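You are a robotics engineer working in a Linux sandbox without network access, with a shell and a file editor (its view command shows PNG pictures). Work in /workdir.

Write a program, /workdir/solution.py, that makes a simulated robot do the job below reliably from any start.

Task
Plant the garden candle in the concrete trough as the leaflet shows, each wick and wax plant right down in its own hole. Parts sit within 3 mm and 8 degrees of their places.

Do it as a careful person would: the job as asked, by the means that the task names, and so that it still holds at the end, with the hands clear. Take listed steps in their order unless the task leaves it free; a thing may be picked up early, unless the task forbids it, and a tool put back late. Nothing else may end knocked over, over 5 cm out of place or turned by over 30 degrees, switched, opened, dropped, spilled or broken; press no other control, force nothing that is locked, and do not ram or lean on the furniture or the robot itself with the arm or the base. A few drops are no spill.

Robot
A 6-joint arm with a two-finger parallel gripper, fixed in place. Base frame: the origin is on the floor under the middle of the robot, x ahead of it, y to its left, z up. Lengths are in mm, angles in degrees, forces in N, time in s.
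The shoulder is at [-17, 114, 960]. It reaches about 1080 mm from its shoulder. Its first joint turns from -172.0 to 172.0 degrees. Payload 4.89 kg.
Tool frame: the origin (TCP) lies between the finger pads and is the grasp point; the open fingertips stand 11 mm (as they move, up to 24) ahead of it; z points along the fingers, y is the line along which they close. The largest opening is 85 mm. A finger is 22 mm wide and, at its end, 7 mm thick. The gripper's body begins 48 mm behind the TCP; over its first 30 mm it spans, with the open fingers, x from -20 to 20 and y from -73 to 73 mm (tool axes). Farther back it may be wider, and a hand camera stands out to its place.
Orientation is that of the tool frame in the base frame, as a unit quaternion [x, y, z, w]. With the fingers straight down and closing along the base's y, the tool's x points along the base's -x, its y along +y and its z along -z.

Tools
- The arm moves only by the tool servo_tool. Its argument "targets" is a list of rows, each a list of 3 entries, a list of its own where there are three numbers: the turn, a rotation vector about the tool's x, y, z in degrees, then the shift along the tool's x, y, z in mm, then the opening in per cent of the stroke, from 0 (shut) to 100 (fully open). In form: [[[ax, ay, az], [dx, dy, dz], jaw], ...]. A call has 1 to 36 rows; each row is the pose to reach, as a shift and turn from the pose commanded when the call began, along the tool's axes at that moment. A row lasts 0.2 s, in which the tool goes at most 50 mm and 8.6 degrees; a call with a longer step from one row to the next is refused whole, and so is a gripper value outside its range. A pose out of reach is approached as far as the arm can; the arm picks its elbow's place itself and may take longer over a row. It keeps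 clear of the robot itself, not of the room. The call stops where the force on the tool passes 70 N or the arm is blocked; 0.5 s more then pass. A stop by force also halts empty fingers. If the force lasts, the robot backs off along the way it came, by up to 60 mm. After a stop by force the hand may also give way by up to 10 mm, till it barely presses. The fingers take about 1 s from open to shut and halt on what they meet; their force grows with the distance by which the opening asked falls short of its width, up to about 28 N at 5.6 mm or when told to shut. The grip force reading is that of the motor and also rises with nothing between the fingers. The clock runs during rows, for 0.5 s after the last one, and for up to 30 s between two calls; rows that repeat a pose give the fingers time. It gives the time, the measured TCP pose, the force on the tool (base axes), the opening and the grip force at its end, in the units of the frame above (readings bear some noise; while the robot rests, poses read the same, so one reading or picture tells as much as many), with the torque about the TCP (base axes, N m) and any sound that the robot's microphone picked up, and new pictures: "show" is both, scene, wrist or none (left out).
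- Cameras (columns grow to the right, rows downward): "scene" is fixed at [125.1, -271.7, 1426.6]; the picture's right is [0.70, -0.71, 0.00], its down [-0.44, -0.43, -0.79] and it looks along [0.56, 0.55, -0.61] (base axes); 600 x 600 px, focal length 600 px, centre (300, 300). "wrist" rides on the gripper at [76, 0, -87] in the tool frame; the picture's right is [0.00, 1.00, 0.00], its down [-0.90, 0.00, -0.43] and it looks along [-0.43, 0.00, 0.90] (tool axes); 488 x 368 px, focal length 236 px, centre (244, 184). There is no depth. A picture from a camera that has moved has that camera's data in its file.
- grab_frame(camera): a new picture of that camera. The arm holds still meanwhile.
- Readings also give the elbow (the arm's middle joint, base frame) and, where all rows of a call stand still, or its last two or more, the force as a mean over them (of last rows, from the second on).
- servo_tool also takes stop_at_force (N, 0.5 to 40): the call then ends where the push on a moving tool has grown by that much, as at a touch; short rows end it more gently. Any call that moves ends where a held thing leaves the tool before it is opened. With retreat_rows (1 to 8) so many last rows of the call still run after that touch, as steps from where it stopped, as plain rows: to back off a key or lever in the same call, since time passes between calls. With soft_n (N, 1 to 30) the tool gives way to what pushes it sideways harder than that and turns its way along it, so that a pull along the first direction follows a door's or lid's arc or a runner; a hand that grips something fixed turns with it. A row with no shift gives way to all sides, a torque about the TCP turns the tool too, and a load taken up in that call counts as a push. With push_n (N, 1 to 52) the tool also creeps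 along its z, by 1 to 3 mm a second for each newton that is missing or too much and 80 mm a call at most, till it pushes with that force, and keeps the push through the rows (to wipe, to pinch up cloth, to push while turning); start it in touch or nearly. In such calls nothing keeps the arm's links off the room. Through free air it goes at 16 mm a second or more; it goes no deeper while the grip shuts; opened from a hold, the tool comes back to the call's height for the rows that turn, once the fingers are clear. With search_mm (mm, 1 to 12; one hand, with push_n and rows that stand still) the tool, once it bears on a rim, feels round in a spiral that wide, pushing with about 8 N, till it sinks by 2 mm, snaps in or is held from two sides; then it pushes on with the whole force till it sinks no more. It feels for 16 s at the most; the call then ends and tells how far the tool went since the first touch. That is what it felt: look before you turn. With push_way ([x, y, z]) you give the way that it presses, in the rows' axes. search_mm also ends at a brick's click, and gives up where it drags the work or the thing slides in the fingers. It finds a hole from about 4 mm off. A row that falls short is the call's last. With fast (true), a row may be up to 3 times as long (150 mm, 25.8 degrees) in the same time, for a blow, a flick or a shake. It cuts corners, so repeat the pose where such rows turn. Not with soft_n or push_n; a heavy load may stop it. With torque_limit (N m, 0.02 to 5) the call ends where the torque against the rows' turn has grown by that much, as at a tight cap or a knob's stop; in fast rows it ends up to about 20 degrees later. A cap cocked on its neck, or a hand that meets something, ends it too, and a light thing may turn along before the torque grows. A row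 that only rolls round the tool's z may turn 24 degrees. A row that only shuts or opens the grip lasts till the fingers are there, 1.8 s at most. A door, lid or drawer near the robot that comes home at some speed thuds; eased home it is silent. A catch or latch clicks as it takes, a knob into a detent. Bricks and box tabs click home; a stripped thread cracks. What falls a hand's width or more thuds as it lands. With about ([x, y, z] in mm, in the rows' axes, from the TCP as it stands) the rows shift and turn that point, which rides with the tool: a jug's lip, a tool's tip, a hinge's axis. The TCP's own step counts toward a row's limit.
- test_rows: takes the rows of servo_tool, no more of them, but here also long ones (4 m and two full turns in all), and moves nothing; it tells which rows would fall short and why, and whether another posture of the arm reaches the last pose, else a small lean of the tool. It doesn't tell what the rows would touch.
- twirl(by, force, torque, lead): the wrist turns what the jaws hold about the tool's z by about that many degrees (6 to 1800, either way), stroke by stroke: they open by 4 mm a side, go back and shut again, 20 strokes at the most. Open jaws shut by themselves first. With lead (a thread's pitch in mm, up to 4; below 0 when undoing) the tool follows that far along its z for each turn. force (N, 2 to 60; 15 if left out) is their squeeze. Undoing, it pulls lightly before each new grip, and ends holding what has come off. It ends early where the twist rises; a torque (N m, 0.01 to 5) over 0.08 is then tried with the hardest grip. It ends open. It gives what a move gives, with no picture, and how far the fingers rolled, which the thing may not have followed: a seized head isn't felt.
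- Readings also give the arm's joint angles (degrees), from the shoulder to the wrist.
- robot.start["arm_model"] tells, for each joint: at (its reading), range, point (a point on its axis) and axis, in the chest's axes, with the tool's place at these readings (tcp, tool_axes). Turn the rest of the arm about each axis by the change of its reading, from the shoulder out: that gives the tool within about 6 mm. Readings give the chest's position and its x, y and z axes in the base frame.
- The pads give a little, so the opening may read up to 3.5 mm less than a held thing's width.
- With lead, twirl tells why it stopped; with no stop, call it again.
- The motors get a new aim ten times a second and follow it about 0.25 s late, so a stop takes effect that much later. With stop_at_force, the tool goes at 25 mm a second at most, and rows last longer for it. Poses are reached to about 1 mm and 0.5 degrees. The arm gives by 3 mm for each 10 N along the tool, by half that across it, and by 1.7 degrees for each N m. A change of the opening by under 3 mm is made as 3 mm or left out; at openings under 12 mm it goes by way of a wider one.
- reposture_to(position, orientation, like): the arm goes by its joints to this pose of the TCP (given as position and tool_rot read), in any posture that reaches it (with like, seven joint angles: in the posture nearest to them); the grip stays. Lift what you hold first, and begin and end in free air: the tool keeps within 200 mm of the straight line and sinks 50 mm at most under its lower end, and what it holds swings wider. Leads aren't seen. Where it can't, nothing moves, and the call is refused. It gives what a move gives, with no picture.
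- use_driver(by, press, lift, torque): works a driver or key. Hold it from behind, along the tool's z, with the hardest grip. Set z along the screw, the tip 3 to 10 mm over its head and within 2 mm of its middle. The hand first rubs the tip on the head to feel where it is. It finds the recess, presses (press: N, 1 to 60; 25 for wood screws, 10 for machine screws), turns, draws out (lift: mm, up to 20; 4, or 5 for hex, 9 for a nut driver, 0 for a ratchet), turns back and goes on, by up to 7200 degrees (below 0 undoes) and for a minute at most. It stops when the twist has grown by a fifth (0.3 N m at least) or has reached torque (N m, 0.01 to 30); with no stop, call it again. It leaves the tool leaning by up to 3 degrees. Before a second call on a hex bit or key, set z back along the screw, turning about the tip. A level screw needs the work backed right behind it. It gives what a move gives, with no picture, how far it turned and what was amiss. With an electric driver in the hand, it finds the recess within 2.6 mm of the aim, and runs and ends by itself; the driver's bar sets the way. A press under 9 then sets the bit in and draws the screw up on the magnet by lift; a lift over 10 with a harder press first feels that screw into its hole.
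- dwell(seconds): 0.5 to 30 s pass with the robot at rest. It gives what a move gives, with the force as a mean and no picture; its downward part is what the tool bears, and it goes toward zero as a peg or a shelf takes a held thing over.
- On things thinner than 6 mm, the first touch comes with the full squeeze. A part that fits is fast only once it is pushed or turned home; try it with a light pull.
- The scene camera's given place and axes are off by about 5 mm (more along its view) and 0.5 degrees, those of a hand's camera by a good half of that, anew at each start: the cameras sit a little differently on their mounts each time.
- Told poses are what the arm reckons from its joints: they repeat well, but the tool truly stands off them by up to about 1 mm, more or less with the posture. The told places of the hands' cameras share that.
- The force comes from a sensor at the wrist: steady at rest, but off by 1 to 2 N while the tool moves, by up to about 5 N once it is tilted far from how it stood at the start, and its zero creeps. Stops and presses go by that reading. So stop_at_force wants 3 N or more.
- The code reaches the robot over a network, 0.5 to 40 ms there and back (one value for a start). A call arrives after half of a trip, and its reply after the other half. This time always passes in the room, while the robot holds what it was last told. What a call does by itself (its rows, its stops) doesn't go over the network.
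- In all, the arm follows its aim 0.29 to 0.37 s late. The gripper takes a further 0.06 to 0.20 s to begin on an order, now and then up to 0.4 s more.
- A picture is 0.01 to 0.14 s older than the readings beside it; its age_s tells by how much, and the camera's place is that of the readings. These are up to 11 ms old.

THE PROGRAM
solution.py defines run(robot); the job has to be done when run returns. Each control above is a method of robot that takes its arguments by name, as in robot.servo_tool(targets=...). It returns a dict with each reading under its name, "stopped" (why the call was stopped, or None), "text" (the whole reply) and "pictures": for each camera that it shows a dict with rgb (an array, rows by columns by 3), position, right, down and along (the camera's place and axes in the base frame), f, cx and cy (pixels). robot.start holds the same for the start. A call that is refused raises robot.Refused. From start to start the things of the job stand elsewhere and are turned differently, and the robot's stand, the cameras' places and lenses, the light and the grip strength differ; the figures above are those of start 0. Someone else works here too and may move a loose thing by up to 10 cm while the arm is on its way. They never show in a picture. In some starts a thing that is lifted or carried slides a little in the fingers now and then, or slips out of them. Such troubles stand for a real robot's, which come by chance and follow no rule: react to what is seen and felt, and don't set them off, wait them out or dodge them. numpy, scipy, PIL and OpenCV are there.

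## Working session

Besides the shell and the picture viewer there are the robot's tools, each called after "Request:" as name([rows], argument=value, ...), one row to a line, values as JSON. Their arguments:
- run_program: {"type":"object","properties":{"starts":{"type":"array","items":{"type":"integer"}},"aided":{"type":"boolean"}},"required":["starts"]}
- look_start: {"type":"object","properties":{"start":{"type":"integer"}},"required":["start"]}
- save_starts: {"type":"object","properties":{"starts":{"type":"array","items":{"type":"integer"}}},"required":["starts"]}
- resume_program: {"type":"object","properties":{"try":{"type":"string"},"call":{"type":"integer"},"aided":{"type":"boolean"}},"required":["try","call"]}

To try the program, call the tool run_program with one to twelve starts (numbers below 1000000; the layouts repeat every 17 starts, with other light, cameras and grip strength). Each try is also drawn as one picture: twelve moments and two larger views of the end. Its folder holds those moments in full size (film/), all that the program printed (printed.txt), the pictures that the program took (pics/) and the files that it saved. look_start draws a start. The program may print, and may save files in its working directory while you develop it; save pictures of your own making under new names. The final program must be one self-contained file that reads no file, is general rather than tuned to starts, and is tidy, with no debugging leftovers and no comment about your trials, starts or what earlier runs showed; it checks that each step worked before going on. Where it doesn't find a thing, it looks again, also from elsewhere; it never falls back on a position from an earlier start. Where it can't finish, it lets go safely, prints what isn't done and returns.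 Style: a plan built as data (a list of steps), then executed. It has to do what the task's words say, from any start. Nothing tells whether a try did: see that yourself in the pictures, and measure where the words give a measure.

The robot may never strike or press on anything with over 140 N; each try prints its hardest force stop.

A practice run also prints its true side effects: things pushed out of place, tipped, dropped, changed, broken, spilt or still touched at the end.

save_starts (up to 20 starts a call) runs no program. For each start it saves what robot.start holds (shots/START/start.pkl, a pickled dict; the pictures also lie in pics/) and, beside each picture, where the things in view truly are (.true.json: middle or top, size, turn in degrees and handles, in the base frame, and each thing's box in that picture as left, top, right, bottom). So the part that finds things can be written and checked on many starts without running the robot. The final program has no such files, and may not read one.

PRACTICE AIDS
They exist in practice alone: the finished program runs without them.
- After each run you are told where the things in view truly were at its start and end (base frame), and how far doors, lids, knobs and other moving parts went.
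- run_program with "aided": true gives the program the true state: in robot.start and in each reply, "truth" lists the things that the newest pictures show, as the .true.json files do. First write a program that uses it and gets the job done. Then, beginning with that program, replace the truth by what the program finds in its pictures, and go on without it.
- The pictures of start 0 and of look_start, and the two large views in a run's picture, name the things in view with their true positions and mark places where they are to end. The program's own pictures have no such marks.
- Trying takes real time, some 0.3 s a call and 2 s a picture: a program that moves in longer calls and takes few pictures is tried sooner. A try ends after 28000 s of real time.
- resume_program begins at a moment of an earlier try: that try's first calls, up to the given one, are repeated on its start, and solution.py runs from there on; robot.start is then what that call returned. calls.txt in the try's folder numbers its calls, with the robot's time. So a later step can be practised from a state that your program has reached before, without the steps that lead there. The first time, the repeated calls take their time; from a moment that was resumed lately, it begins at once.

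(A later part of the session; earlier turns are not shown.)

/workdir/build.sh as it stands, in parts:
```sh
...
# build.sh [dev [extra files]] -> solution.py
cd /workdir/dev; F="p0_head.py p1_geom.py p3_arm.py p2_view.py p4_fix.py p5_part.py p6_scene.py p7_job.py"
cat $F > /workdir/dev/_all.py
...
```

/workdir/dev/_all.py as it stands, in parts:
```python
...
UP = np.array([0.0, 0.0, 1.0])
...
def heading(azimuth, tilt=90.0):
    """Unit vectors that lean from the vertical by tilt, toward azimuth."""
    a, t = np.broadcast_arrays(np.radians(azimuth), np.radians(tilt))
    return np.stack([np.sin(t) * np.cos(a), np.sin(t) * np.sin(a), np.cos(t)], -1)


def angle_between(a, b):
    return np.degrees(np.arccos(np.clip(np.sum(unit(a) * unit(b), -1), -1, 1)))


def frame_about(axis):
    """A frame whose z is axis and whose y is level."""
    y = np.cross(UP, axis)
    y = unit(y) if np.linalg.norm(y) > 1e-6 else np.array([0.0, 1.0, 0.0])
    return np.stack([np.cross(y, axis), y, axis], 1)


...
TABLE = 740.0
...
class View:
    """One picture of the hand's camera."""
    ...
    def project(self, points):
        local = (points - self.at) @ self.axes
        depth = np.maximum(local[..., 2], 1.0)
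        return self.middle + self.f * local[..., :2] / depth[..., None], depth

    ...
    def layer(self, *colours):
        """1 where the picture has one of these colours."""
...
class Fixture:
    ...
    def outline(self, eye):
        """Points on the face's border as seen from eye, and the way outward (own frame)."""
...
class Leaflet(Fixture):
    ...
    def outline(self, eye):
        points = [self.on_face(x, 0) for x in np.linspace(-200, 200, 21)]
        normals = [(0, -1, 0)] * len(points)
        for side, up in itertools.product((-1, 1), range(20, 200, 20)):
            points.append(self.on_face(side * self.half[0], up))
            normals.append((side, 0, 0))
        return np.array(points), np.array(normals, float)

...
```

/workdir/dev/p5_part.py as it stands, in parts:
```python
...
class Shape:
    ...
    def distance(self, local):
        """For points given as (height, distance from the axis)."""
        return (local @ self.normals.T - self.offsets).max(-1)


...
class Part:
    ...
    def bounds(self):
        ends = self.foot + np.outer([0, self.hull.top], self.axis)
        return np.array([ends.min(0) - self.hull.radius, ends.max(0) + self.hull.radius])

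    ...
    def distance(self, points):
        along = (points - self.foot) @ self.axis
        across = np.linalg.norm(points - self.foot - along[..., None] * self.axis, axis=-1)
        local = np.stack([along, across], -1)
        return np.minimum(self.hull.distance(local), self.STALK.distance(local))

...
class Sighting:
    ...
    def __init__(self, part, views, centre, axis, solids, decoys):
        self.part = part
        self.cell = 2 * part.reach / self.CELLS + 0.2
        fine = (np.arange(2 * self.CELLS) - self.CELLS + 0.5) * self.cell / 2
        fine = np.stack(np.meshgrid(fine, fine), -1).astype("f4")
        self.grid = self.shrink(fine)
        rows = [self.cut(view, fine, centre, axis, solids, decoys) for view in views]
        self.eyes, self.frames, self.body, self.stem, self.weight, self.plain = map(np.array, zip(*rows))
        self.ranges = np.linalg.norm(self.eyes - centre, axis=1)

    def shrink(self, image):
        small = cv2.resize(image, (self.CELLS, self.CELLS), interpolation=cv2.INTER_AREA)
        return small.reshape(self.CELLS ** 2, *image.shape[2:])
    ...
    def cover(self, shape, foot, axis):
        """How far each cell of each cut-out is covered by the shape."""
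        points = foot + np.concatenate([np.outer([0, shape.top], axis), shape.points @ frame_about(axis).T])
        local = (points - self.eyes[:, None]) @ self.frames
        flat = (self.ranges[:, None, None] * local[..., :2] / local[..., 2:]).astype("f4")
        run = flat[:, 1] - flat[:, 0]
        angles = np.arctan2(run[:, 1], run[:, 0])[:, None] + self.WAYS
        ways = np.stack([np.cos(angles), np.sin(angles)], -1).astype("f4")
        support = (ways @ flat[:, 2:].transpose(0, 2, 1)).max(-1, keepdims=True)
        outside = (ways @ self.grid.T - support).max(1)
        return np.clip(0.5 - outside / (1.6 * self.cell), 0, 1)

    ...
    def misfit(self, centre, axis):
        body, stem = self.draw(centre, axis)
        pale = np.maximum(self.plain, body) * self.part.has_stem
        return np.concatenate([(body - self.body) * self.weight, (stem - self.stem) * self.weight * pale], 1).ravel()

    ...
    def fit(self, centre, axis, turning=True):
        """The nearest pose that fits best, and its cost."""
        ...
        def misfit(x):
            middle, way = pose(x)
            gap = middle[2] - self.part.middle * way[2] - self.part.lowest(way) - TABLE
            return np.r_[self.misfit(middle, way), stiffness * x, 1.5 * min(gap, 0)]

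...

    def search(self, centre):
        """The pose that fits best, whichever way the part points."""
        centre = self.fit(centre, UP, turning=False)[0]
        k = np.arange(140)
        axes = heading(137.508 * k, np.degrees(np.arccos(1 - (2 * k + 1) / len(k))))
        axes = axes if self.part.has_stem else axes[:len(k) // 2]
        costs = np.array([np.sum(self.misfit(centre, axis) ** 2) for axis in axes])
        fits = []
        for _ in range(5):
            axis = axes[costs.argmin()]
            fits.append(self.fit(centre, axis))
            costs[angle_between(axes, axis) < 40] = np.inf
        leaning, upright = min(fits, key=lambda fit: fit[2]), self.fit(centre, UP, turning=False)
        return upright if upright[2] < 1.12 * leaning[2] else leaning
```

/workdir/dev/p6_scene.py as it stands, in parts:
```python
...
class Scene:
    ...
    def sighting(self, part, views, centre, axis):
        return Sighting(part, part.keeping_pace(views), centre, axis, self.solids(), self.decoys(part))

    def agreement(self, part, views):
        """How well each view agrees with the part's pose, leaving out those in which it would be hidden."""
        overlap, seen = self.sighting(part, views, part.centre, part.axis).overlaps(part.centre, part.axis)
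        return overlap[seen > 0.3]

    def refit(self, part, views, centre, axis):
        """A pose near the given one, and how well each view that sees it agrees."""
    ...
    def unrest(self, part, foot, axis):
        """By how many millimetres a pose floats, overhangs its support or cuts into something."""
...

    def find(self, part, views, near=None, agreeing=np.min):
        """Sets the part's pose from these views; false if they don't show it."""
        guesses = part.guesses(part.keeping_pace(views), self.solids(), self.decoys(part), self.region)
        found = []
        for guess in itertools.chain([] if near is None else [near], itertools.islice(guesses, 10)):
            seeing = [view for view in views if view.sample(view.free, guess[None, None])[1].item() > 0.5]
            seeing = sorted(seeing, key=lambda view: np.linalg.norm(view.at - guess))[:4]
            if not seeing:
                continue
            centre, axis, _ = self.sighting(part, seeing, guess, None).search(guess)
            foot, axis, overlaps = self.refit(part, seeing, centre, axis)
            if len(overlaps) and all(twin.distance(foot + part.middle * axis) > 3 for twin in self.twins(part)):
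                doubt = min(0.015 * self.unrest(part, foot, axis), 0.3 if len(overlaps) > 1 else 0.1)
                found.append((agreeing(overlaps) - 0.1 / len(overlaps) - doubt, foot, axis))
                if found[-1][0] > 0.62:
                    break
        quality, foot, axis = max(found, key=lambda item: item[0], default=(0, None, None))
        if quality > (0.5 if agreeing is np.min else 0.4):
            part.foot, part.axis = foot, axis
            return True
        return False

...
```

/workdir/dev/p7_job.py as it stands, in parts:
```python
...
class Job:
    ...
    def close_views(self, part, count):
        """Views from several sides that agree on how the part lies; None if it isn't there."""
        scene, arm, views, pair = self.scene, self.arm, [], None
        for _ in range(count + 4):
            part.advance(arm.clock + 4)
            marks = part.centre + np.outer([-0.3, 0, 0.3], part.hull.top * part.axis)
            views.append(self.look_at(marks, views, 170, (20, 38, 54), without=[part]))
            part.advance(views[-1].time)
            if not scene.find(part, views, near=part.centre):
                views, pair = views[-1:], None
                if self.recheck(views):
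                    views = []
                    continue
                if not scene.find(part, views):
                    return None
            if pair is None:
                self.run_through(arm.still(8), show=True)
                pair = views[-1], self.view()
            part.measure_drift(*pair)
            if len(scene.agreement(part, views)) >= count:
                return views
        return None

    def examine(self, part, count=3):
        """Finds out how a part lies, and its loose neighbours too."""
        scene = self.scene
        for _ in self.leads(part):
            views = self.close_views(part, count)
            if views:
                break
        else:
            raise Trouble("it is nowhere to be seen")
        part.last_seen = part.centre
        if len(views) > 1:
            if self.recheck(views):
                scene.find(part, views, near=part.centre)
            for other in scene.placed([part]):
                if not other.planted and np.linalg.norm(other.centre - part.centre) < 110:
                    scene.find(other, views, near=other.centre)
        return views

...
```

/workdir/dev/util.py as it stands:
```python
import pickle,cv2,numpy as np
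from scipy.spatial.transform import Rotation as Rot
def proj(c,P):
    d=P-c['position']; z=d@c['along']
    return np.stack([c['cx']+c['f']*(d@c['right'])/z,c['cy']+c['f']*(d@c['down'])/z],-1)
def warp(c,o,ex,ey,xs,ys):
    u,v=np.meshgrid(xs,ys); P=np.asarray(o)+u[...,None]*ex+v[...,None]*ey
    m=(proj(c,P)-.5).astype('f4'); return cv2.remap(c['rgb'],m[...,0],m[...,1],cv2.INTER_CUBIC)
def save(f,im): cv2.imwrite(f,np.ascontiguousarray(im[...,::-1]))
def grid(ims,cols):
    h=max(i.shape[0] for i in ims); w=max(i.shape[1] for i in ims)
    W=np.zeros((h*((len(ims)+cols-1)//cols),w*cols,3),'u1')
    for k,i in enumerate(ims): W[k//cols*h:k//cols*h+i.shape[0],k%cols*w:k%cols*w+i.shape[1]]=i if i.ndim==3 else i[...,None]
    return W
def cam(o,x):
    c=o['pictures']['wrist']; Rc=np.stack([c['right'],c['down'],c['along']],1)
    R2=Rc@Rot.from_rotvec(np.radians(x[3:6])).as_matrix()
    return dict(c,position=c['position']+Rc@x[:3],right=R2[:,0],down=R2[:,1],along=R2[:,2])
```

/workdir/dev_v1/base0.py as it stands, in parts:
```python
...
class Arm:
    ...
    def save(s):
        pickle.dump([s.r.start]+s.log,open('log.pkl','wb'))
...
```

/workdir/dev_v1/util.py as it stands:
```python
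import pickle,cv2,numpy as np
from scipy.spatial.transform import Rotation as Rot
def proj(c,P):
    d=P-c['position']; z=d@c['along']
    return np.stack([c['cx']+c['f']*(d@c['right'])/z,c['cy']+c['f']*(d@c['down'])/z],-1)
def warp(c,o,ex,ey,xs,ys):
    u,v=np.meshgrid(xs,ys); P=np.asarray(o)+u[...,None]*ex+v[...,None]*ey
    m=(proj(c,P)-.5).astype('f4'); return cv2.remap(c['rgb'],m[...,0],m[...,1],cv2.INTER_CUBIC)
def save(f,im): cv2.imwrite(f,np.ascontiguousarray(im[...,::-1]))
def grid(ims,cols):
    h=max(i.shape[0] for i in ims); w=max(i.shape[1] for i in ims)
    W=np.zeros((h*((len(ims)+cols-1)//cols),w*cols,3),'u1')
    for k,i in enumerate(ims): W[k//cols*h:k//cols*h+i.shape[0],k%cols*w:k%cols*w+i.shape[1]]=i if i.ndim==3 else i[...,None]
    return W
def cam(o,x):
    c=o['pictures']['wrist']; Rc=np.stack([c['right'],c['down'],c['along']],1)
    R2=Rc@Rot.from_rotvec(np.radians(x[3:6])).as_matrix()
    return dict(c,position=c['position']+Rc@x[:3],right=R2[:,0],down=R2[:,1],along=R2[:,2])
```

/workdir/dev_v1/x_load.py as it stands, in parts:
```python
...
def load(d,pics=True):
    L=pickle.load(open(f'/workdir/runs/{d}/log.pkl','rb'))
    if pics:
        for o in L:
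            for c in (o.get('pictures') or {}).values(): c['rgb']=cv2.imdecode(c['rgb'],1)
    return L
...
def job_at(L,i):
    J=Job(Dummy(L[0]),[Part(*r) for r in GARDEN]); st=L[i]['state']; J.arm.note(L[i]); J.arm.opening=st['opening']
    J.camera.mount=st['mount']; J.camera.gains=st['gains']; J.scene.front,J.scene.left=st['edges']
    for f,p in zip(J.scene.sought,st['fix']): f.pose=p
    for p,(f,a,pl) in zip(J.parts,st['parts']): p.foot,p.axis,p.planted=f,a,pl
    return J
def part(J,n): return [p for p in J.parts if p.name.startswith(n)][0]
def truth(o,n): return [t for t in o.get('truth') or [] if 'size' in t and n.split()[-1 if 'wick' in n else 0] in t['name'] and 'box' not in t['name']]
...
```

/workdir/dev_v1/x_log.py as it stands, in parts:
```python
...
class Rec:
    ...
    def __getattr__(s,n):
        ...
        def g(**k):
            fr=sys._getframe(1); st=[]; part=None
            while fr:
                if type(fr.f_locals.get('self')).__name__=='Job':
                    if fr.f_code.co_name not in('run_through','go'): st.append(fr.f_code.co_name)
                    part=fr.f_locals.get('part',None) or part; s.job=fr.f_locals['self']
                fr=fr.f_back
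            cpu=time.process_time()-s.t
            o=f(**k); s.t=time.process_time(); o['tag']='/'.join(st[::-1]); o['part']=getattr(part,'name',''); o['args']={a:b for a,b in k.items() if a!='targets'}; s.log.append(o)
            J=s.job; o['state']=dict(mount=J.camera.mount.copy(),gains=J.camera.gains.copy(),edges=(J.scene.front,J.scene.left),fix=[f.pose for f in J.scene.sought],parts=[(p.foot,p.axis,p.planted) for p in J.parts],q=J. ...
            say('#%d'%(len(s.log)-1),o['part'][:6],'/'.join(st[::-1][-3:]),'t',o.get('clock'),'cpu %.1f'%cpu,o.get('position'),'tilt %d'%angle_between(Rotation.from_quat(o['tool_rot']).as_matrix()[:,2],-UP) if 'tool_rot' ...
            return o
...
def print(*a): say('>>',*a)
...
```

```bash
                    return

    # The steps of the plan.

    def survey(self):
        for _ in range(3):
            self.overview = self.sweep_table()
            self.camera.balance(self.overview)
            self.scene.map_fixtures(self.overview)
            if self.scene.trough.pose is not None:
                return
        raise Trouble("the trough is nowhere to be seen")

    def calibrate(self):
        """Learns from the trough's holes how the camera sits on its mount."""
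        trough, views = self.scene.trough, []
        for _ in range(12):
            self.planner.shunned = [view.posture for view in views]
            views.append(self.look_at(trough.hole((0, 0)), views, 215, (15, 28, 38)))
            if self.recheck(views[-1:]):
                views = []
            elif len(views) >= 4 and trough.calibrate(views, self.camera) < 0.9:
                return
        raise Trouble("the trough's holes can't be measured")

    def take_stock(self):
        """Goes through the first pictures again with the camera's true seat, and finds the parts in them."""
        scene = self.scene
        for view in self.overview:
            view.seat(self.camera.mount)
        scene.map_fixtures(self.overview)
        for fixture in scene.fixtures[1:]:
            fixture.pose = fixture.refine(self.overview, fixture.pose, scene.fixtures)[0]
        for part in self.parts:
            scene.find(part, self.overview, agreeing=np.median)

    def steady(self):
        """A plant that has tipped over may creep away; such a one is laid down afresh before anything else."""
        tipped = [part for part in self.parts if part.has_stem and (part.foot is None or part.axis[2] < 1)]
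        for part in sorted(tipped, key=lambda part: -2 if part.foot is None else part.axis[2]):
            self.persist(self.calm, part)

    def plant(self, *names):
        """Plants the parts of one step of the leaflet; those that lie or stand far off go in first."""
        parts = [part for part in self.parts if part.name in names and not part.planted]
        for part in sorted(parts, key=lambda p: 0 if p.foot is None else 500 * p.axis[2] - np.hypot(*p.foot[:2])):
            self.persist(self.bring, part)

    def inspect(self):
        """Looks at the planted parts once more, and plants again what isn't in its hole."""
        scene, views = self.scene, []
        self.recover()
        for slants in ((8, 20), (20, 32)):
            views.append(self.look_at(scene.trough.hole((0, 0)) + 15 * UP, views, 250, slants))
        self.recheck(views)
        for part in self.parts:
            part.planted = part.planted and scene.agreement(part, views).max(initial=0) > 0.5
        self.plant(*(part.name for part in self.parts))

    def stand_clear(self):
        self.recover()
        if self.scene.front is not None:
            self.go(self.arm.kin.inverse(np.array([430.0, 220.0, 1040.0]), DOWN))


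# The leaflet's garden: each part's colour, kind and hole in the trough's own frame.
GARDEN = [
    ("left wick", "brown", WICK, (-47, -14.5)),
    ("right wick", "brown", WICK, (47, -14.5)),
    ("tall cactus", "dark green", TALL, (-80, 26.5)),
    ("purple rosette", "purple", rosette(19), (-27, 26.5)),
    ("round cactus", "light green", ROUND, (27, 26.5)),
    ("orange rosette", "orange", rosette(19), (80, 26.5)),
    ("pink bloom", "pink", BLOOM, (-93, -26.5)),
    ("teal rosette", "teal", rosette(20), (0, -26.5)),
    ("yellow bloom", "yellow", BLOOM, (93, -26.5)),
]

PLAN = [
    (Job.survey,),
    (Job.calibrate,),
    (Job.take_stock,),
    (Job.steady,),
    (Job.plant, "left wick", "right wick"),
    (Job.plant, "tall cactus", "purple rosette", "round cactus", "orange rosette"),
    (Job.plant, "pink bloom", "teal rosette", "yellow bloom"),
    (Job.inspect,),
]


def run(robot):
    job = Job(robot, [Part(*row) for row in GARDEN])
    for steps in (PLAN, [(Job.stand_clear,)]):
        try:
            for step, *arguments in steps:
                step(job, *arguments)
        except (Trouble, robot.Refused) as trouble:
            print(f"Stopped in {step.__name__}: {trouble}")
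    missing = [part.name for part in job.parts if not part.planted]
    print("Not done: " + ", ".join(missing) if missing else "All wicks and plants are in their holes.")
E
python - <<'E'
def sub(f,a,b):
    s=open(f).read(); assert s.count(a)==1,(f,a,s.count(a)); open(f,'w').write(s.replace(a,b))
sub('/workdir/dev/p5_part.py','''        self.foot = self.axis = None
        self.drift, self.time = np.zeros(3), 0.0
        self.planted = False
''','''        self.foot = self.axis = self.last_seen = None
        self.drift, self.time = np.zeros(3), 0.0
        self.planted = False

    def put(self, foot, axis):
        """Notes that the part lies still in this pose; None stands for unknown."""
        self.foot, self.axis, self.drift = foot, axis, np.zeros(3)
''')
E
./build.sh dev
cat > dev/t_exam.py <<'E'
# replays the examine episodes of logged runs through Scene.find
exec(open('/workdir/dev/x_load.py').read())
import multiprocessing as mp
def one(d):
    L=load(d); out=[]; i=1; seen=set()
    while i<len(L):
        o=L[i]
        if 'examine' in o['tag'] and 'look_over' not in o['tag'] and 'sweep' not in o['tag'] and 'look_at' in o['tag']:
            j=i; idx=[]
            while j<len(L) and L[j]['part']==o['part'] and 'examine' in L[j]['tag'] and 'look_over' not in L[j]['tag'] and 'sweep' not in L[j]['tag'] and len(idx)<3:
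                if L[j].get('pictures') and 'look_at' in L[j]['tag']: idx.append(j)
                j+=1
            J=job_at(L,i); P=part(J,o['part']); i=j
            if len(idx)<3 or P.foot is None: continue
            T=[t for t in truth(L[idx[-1]],P.name)]
            if not T: continue
            for tw in J.scene.twins(P):   # twin from truth when known pose is off
                if min(np.linalg.norm(tw.foot+26*tw.axis-t['centre']) for t in T)>6: tw.foot=None
            views=[]; res=[]; t0=time.process_time()
            for k in idx:
                views.append(View(L[k],J.camera)); ok=J.scene.find(P,views,near=P.centre)
                c=P.foot+P.hull.top/2*P.axis; t=min(truth(L[k],P.name) or T,key=lambda t:np.linalg.norm(c-t['centre']))
                dt=angle_between(P.axis,UP)-t['tilt']
                if not P.has_stem: dt=min(abs(dt),abs(180-angle_between(P.axis,UP)-t['tilt']))
                res.append((ok,np.linalg.norm(c-t['centre']),dt))
            out.append((d,idx,P.name,t['tilt'],res,J.scene.agreement(P,views),J.scene.unrest(P,P.foot,P.axis),time.process_time()-t0))
        else: i+=1
    return out
ds=[os.path.basename(d) for a in sys.argv[1:] for d in sorted(glob.glob(f'/workdir/runs/{a}*'))]
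with mp.Pool(2) as p: R=sum(p.map(one,ds,1),[])
for d,idx,n,tilt,res,ag,un,cpu in R:
    if not all(r[0] for r in res) or res[-1][1]>2.5 or abs(res[-1][2])>6 or res[1][1]>6 or un>1: print(d,idx,n,tilt,[(int(a),round(b,1),round(c)) for a,b,c in res],(ag*100).round(),round(un,1),round(cpu,1))
print(len(R),'episodes; err',np.percentile([r[4][-1][1] for r in R],[50,90]),'single',np.percentile([r[4][0][1] for r in R],[50,90]),'min agreement',np.percentile([100*r[5].min(initial=1) for r in R],[1,5,20,50]),'cpu',np.mean([r[-1] for r in R]))
E
OMP_NUM_THREADS=1 python dev/t_exam.py 010 2>&1 | sed 's/np.float64//g' | tail -50
```

```text
1729 ../solution.py
010_start12 [225, 227, 228] yellow bloom 0 [(0, (1.1), 0), (0, (1.1), 0), (0, (1.1), 0)] [] 0.0 0.2
010_start12 [229, 231, 232] yellow bloom 0 [(0, (1.1), 0), (0, (1.1), 0), (0, (1.1), 0)] [86.] 0.0 0.4
010_start12 [233, 234, 236] yellow bloom 0 [(0, (1.1), 0), (1, (14.1), 0), (0, (14.1), 0)] [92.] 0.0 0.4
010_start12 [237, 239, 240] yellow bloom 0 [(0, (1.1), 0), (1, (21.5), 0), (0, (21.5), 0)] [91.] 0.0 0.4
010_start12 [241, 242, 244] yellow bloom 0 [(0, (1.1), 0), (0, (1.1), 0), (0, (1.1), 0)] [85.] 0.0 0.4
010_start12 [245, 247, 248] yellow bloom 0 [(0, (1.1), 0), (0, (1.1), 0), (0, (1.1), 0)] [84.] 0.0 0.5
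010_start12 [249, 250, 252] yellow bloom 0 [(0, (1.1), 0), (1, (15.4), 0), (0, (15.4), 0)] [91.] 0.0 0.4
010_start12 [253, 255, 256] yellow bloom 0 [(0, (1.1), 0), (1, (11.5), 88), (1, (17.1), 141)] [87.] 0.0 0.3
010_start12 [257, 258, 260] yellow bloom 0 [(0, (1.1), 0), (1, (20.7), 0), (0, (20.7), 0)] [92.] 0.0 0.4
010_start2 [56, 58, 59] round cactus 0 [(1, (4.8), 174), (1, (7.0), 173), (1, (0.5), 0)] [83. 92. 92.] 0.0 0.9
010_start3 [177, 178, 179] teal rosette 137 [(1, (39.6), -10), (1, (4.3), -1), (1, (14.1), 3)] [40. 89. 39.] 2.0 1.3
010_start3 [181, 182, 183] teal rosette 136 [(1, (2.9), 0), (1, (15.5), -2), (1, (22.2), -1)] [88. 54. 16.] 0.4 1.6
010_start7 [38, 40, 42] right wick 90 [(0, (0.6), 0), (0, (0.6), 0), (0, (0.6), 0)] [82. 86.] 0.0 2.6
010_start7 [94, 95, 96] left wick 90 [(1, (4.2), 9), (1, (0.8), 1), (0, (0.8), 1)] [89. 83. 68.] 0.0 2.3
010_start7 [103, 104, 105] left wick 90 [(1, (6.5), 14), (1, (2.9), 6), (1, (3.6), 8)] [81. 49. 62.] 0.0 1.8
010_start7 [113, 114, 116] left wick 90 [(1, (4.3), 9), (1, (25.9), 72), (1, (0.7), 1)] [89. 87.] 0.0 1.3
010_start7 [316, 317, 318] yellow bloom 0 [(0, (1.6), 0), (0, (1.6), 0), (0, (1.6), 0)] [] 0.0 0.2
010_start7 [319, 320, 322] yellow bloom 0 [(0, (1.6), 0), (0, (1.6), 0), (0, (1.6), 0)] [] 0.0 0.2
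010_start7 [323, 325, 326] yellow bloom 0 [(0, (1.6), 0), (0, (1.6), 0), (0, (1.6), 0)] [] 0.0 0.2
010_start7 [327, 328, 330] yellow bloom 0 [(0, (1.6), 0), (0, (1.6), 0), (0, (1.6), 0)] [] 0.0 0.2
010_start7 [342, 344, 345] yellow bloom 0 [(0, (1.6), 0), (0, (1.6), 0), (1, (4.9), 0)] [96.] 0.0 0.3
010_start7 [352, 353, 354] yellow bloom 0 [(0, (1.6), 0), (1, (35.7), 0), (1, (35.7), 0)] [94.] 0.0 0.4
010_start7 [355, 356, 357] yellow bloom 0 [(0, (1.6), 0), (0, (1.6), 0), (0, (1.6), 0)] [] 0.0 0.2
010_start7 [358, 360, 361] yellow bloom 0 [(0, (1.6), 0), (0, (1.6), 0), (0, (1.6), 0)] [] 0.0 0.2
010_start7 [363, 364, 365] yellow bloom 0 [(0, (1.6), 0), (0, (1.6), 0), (0, (1.6), 0)] [] 0.0 0.2
010_start9 [54, 55, 56] right wick 0 [(0, (1.0), 0), (1, (7.1), 18), (1, (9.7), 17)] [61. 79.] 0.0 2.5
163 episodes; err [0.9 1.7] single [2.6 7.6] min agreement [45.1 73.7 79.2 84.4] cpu 0.7975366423926381
```

```bash
cd /workdir && sed -i "s/part=fr.f_locals.get('part',None) or part;/part=part or (fr.f_code.co_name!='inspect' and fr.f_locals.get('part',None));/" dev/x_log.py && cat >> dev/x_load.py <<'E'
def overlay(J,P,views,poses=()):
    ims=[]
    for v in views:
        im=v.rgb.astype('u1').copy(); m=v.layer(P.colour)>0
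        im[(cv2.dilate(m.astype('u1'),np.ones((3,3)))>0)&~m]=(255,255,0)
        for (f,a),c in zip([(P.foot,P.axis)]+list(poses),[(255,0,0),(0,0,255)]):
            px=v.project(f+P.outline.points@frame_about(a).T)[0]; cv2.polylines(im,[cv2.convexHull((px*16).astype('i4'))],True,c,1,cv2.LINE_AA,4)
        c=np.clip(v.project(P.centre)[0].astype(int),[80,80],[408,288]); ims.append(cv2.resize(im[c[1]-80:c[1]+80,c[0]-80:c[0]+80],None,fx=2,fy=2))
    return ims
E
cat > /tmp/t.py <<'E'
exec(open('/workdir/dev/x_load.py').read())
ims=[]
for d,idx in [('010_start7',[38,40,42]),('010_start7',[94,95,96]),('010_start7',[103,104,105]),('010_start9',[54,55,56])]:
    L=load(d); J=job_at(L,idx[0]); P=part(J,L[idx[0]]['part']); views=[View(L[k],J.camera) for k in idx]
    old=(P.foot,P.axis)
    for n in (1,2,3):
        s=J.scene.sighting(P,views[:n],P.centre,None); c,a,cost=s.search(P.centre); f,a,ov=J.scene.refit(P,views[:n],c,a); print(d,idx,n,c,a,ov*100,J.scene.unrest(P,f,a), J.scene.agreement(P,views[:n])*100)
    P.foot,P.axis=f,a
    ims+=overlay(J,P,views,[old])
save('/tmp/a.png',grid(ims,6))
E
python /tmp/t.py
```

```text
010_start7 [38, 40, 42] 1 [754.9 441.5 803.1] [0. 0. 1.] [11.] 0.0 [82.1]
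010_start7 [38, 40, 42] 2 [729.2 433.4 847.7] [0. 0. 1.] [0.] 3.0703986165241304 [82.1]
010_start7 [38, 40, 42] 3 [721.5 420.2 855.4] [0. 0. 1.] [] 66.18472189959789 [82.1 86.5]
010_start7 [94, 95, 96] 1 [747.6 454.8 767.5] [ 0.1 -0.3  0.9] [0.] 0.0 [0.]
010_start7 [94, 95, 96] 2 [778.4 460.8 779.5] [-0.  -0.4  0.9] [0.] 5.787869770197741 [0.]
010_start7 [94, 95, 96] 3 [803.8 492.2 757.7] [-0.5 -0.9 -0. ] [0.] 6.975520832857114 [0. 0.]
010_start7 [103, 104, 105] 1 [654.9 442.8 820.7] [ 0.8 -0.2 -0.5] [58.7] 17.354431694170437 [74.]
010_start7 [103, 104, 105] 2 [716.  409.9 824.8] [0. 0. 1.] [] 54.67273604277966 [74.  71.8]
010_start7 [103, 104, 105] 3 [705.1 414.7 750.2] [ 1. -0. -0.] [78.  86.8 89.3] 0.0 [74.  71.8 80.7]
010_start9 [54, 55, 56] 1 [646.6 235.9 776.7] [0.2 0.3 0.9] [61.] 13.253044193605206 [45.4]
010_start9 [54, 55, 56] 2 [648.7 239.  787.4] [0.2 0.3 0.9] [66.9] 0.0 [45.4]
010_start9 [54, 55, 56] 3 [646.3 234.8 787.2] [0.2 0.4 0.9] [58.  80.5] 15.659645084278395 [45.4 75.5]
```

View /tmp/a.png

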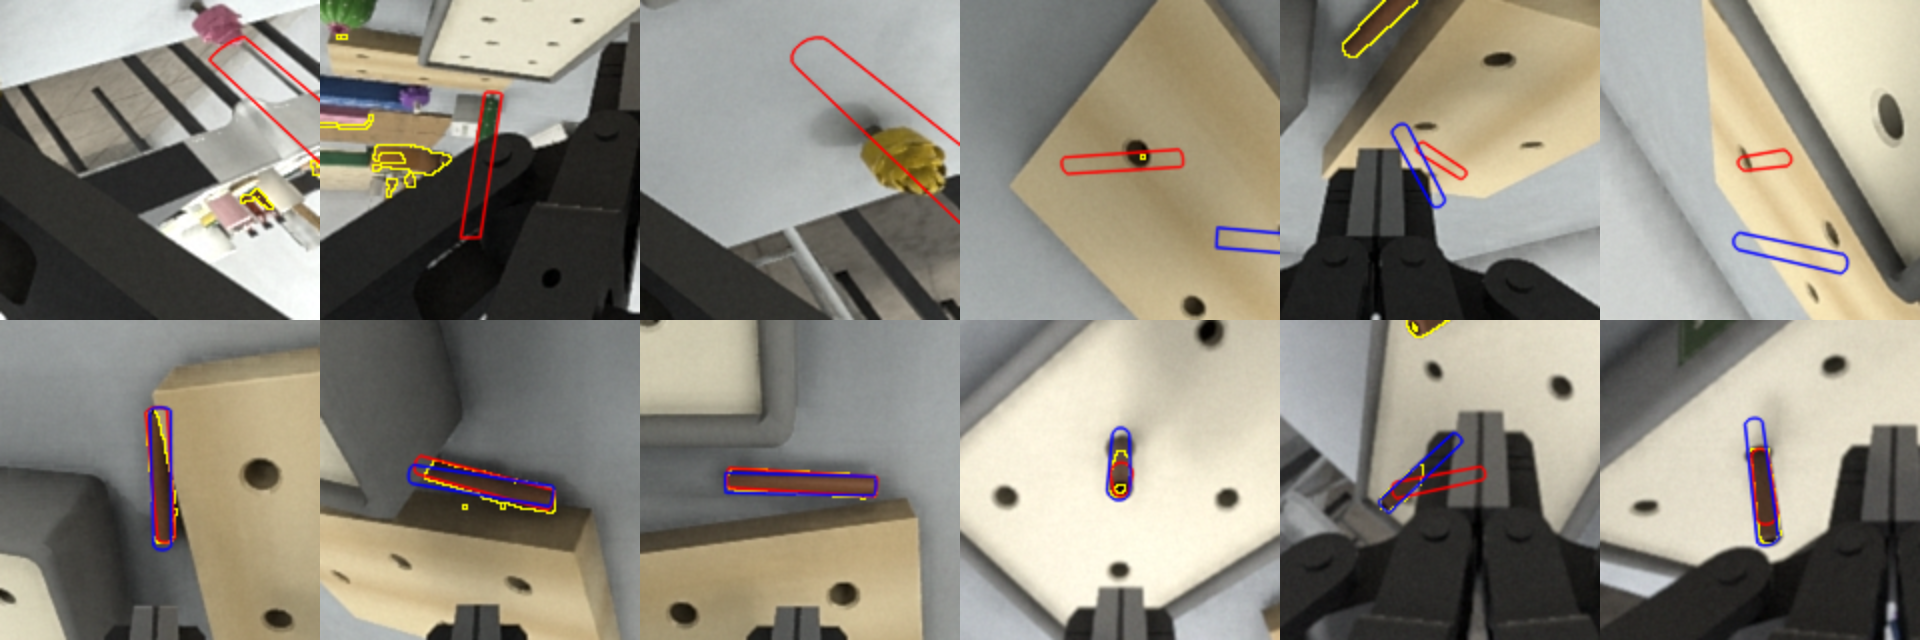

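```bash
cd /workdir && cat > dev/ed.py <<'E'
def sub(f,a,b):
    f='/workdir/dev/'+f; s=open(f).read(); assert s.count(a)==1,(f,a,s.count(a)); open(f,'w').write(s.replace(a,b))
E
python - <<'E'
exec(open('/workdir/dev/ed.py').read())
sub('p5_part.py','''        self.ranges = np.linalg.norm(self.eyes - centre, axis=1)
''','''        self.ranges = np.linalg.norm(self.eyes - centre, axis=1)
        self.floor = max([solid.bounds[1, 2] for solid in solids if solid.bounds[1, 2] < TABLE + 45
                          and solid.distance(np.r_[centre[:2], TABLE + 5]) < 0], default=-np.inf)
''')
sub('p5_part.py','''        local = (points - self.eyes[:, None]) @ self.frames
''','''        if axis[2] > 0.94:
            points[:, 2] = np.maximum(points[:, 2], self.floor)
        local = (points - self.eyes[:, None]) @ self.frames
''')
s=open('/workdir/dev/p5_part.py').read()
s=s[:s.index('    def search(self, centre):')]+'''    def blob(self, centre):
        """The point at which the cut-outs agree that the colour is centred."""
        colour = self.body * self.weight * (np.linalg.norm(self.grid, axis=1) < self.part.reach + 3)
        middles = colour @ self.grid / (colour.sum(1, keepdims=True) + 1)
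        trust = np.minimum(colour.sum(1) / 40, 1)[:, None, None]
        rows = (trust * self.frames[:, :, :2].transpose(0, 2, 1)).reshape(-1, 3)
        return centre + np.linalg.solve(rows.T @ rows + 0.02 * np.eye(3), rows.T @ (trust[:, 0] * middles).ravel())

    def search(self, guess, known=None):
        """The pose that fits best, whichever way the part points; known is an axis to try at the guess itself."""
        centre = self.blob(guess)
        k = np.arange(140)
        axes = heading(137.508 * k, np.degrees(np.arccos(1 - (2 * k + 1) / len(k))))
        axes = axes if self.part.has_stem else axes[:len(k) // 2]
        costs = np.array([np.sum(self.misfit(centre, axis) ** 2) for axis in axes])
        fits = [] if known is None else [self.fit(guess, known)]
        for _ in range(5):
            axis = axes[costs.argmin()]
            fits.append(self.fit(centre, axis))
            costs[angle_between(axes, axis) < 40] = np.inf
        leaning, upright = min(fits, key=lambda fit: fit[2]), self.fit(centre, UP, turning=False)
        return upright if upright[2] < 1.12 * leaning[2] else leaning
'''
open('/workdir/dev/p5_part.py','w').write(s)
sub('p6_scene.py','''    def find(self, part, views, near=None, agreeing=np.min):''','''    def find(self, part, views, agreeing=np.min):''')
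sub('p6_scene.py','''        for guess in itertools.chain([] if near is None else [near], itertools.islice(guesses, 10)):
''','''        before = [] if part.foot is None else [(part.centre, part.axis)]
        for guess, known in itertools.chain(before, zip(guesses, [None] * 10)):
''')
sub('p6_scene.py','.search(guess)','.search(guess, known)')
sub('p6_scene.py','''            foot, axis, overlaps = self.refit(part, seeing, centre, axis)''','''            foot, axis, overlaps = self.refit(part, seeing, centre, axis if part.has_stem or axis[2] > 0 else -axis)''')
s=open('/workdir/dev/p7_job.py').read().replace(', near=part.centre','').replace(', near=other.centre',''); open('/workdir/dev/p7_job.py','w').write(s)
sub('p7_job.py','''            if len(scene.agreement(part, views)) >= count:
''','''            agreement = scene.agreement(part, views)
            if len(agreement) >= count and agreement.min() > 0.5:
''')
sub('t_exam.py',',near=P.centre','')
sub('t_exam.py',"            if len(idx)<3 or P.foot is None: continue","            if len(idx)<3 or P.foot is None or P.planted: continue")
E
./build.sh dev; OMP_NUM_THREADS=1 python dev/t_exam.py 010 2>&1 | sed 's/np.float64//g' | tail -50
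```

```text
1743 ../solution.py
010_start11 [15, 17, 19] left wick 0 [(1, (10.1), 0), (1, (47.8), 79), (1, (7.2), 20)] [29. 69. 90.] 5.8 1.1
010_start2 [15, 16, 17] right wick 0 [(1, (6.2), 0), (1, (5.0), 0), (1, (5.0), 0)] [82. 85. 80.] 0.0 0.6
010_start2 [56, 58, 59] round cactus 0 [(1, (4.6), 174), (1, (6.9), 173), (1, (0.5), 0)] [83. 92. 92.] 0.0 1.0
010_start3 [177, 178, 179] teal rosette 137 [(1, (14.0), -6), (1, (4.5), -2), (1, (14.9), -137)] [32. 80. 45.] 0.0 1.2
010_start3 [181, 182, 183] teal rosette 136 [(1, (0.9), -137), (1, (17.8), -137), (1, (24.0), -136)] [78. 62. 20.] 0.0 1.6
010_start7 [214, 215, 216] round cactus 0 [(1, (4.1), 173), (1, (6.9), 174), (1, (0.4), 0)] [82. 91. 92.] 0.0 0.9
010_start9 [54, 55, 56] right wick 0 [(1, (14.8), 0), (1, (3.4), 9), (1, (11.6), 0)] [64. 80.] 0.0 2.5
144 episodes; err [0.9 1.6] single [3.5 6.5] min agreement [30.3 73.6 78.6 83.4] cpu 0.7885069764652776
```

```bash
cd /workdir && cat > /tmp/t.py <<'E'
exec(open('/workdir/dev/x_load.py').read())
ims=[]
for d,idx in [('010_start11',[15,17,19]),('010_start2',[15,16,17]),('010_start9',[54,55,56])]:
    L=load(d); J=job_at(L,idx[0]); P=part(J,L[idx[0]]['part']); views=[View(L[k],J.camera) for k in idx]
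    old=(P.foot,P.axis); print([t['centre'] for t in truth(L[idx[0]],'wick')],[p.foot for p in J.parts[:2]])
    for n in (1,2,3):
        ok=J.scene.find(P,views[:n]); print(d,idx,n,ok,P.centre,P.axis,J.scene.unrest(P,P.foot,P.axis), J.scene.agreement(P,views[:n])*100)
    ims+=overlay(J,P,views,[old])
save('/tmp/a.png',grid(ims,6))
E
python /tmp/t.py
```

```text
[[735.0, 514.0, 771.0], [740.0, 457.0, 771.0]] [array([739.5, 457.4, 740. ]), array([739.5, 457.4, 740. ])]
010_start11 [15, 17, 19] 1 True [734.2 514.3 781.1] [0. 0. 1.] 0.0 [81.1]
010_start11 [15, 17, 19] 2 True [714.7 555.  757. ] [ 0.4 -0.9  0.2] 9.131777554933995 [86.3]
010_start11 [15, 17, 19] 3 True [739.2 508.2 771.9] [-0.2  0.3  0.9] 5.797786997266712 [29.3 68.7 90.1]
[[658.0, 494.0, 771.0], [658.0, 436.0, 771.0]] [array([658.1, 492.4, 740. ]), array([658.3, 492.3, 740. ])]
010_start2 [15, 16, 17] 1 True [655.5 440.  775. ] [0. 0. 1.] 0.0 [81.5]
010_start2 [15, 16, 17] 2 True [657.8 436.  766. ] [0. 0. 1.] 0.0 [82.6 86. ]
010_start2 [15, 16, 17] 3 True [657.9 435.5 766. ] [0. 0. 1.] 0.0 [82.  85.2 80.1]
[[744.0, 257.0, 792.0], [651.0, 243.0, 792.0]] [array([744.1, 257.9, 766. ]), array([651.2, 243.9, 766. ])]
010_start9 [54, 55, 56] 1 True [649.4 240.4 777.5] [0. 0. 1.] 0.0 [63.4]
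010_start9 [54, 55, 56] 2 True [650.1 241.4 789.2] [0.1 0.1 1. ] 0.0 [66.7]
010_start9 [54, 55, 56] 3 True [649.8 240.4 780.7] [0. 0. 1.] 0.0 [64.2 79.7]
```

View /tmp/a.png

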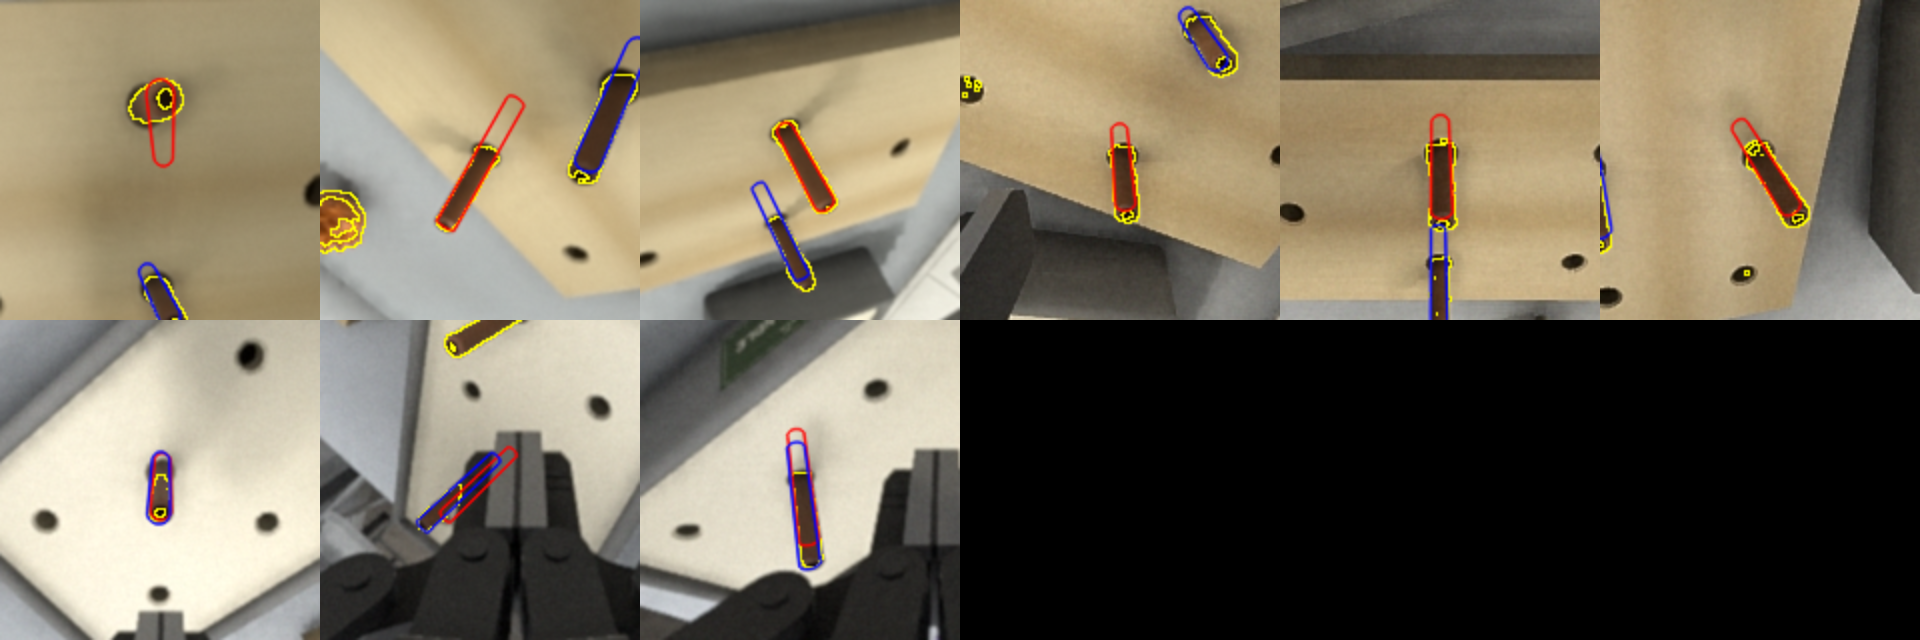

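```bash
cd /workdir && ls && cat build.sh && wc -l dev/p*.py
```

```text
__pycache__
build.sh
dev
dev_v1
pics
runs
shots
solution.py
start0
#!/bin/bash
# build.sh [dev [extra files]] -> solution.py
cd /workdir/dev; F="p0_head.py p1_geom.py p3_arm.py p2_view.py p4_fix.py p5_part.py p6_scene.py p7_job.py"
cat $F > /workdir/dev/_all.py
if [ "$1" = dev ]; then shift; cat $F "$@" x_log.py > ../solution.py; else cat $F > ../solution.py; fi
python -m py_compile ../solution.py && wc -l ../solution.py
   10 dev/p0_head.py
  156 dev/p1_geom.py
  109 dev/p2_view.py
   76 dev/p3_arm.py
  257 dev/p4_fix.py
  275 dev/p5_part.py
  371 dev/p6_scene.py
  457 dev/p7_job.py
 1711 total
```

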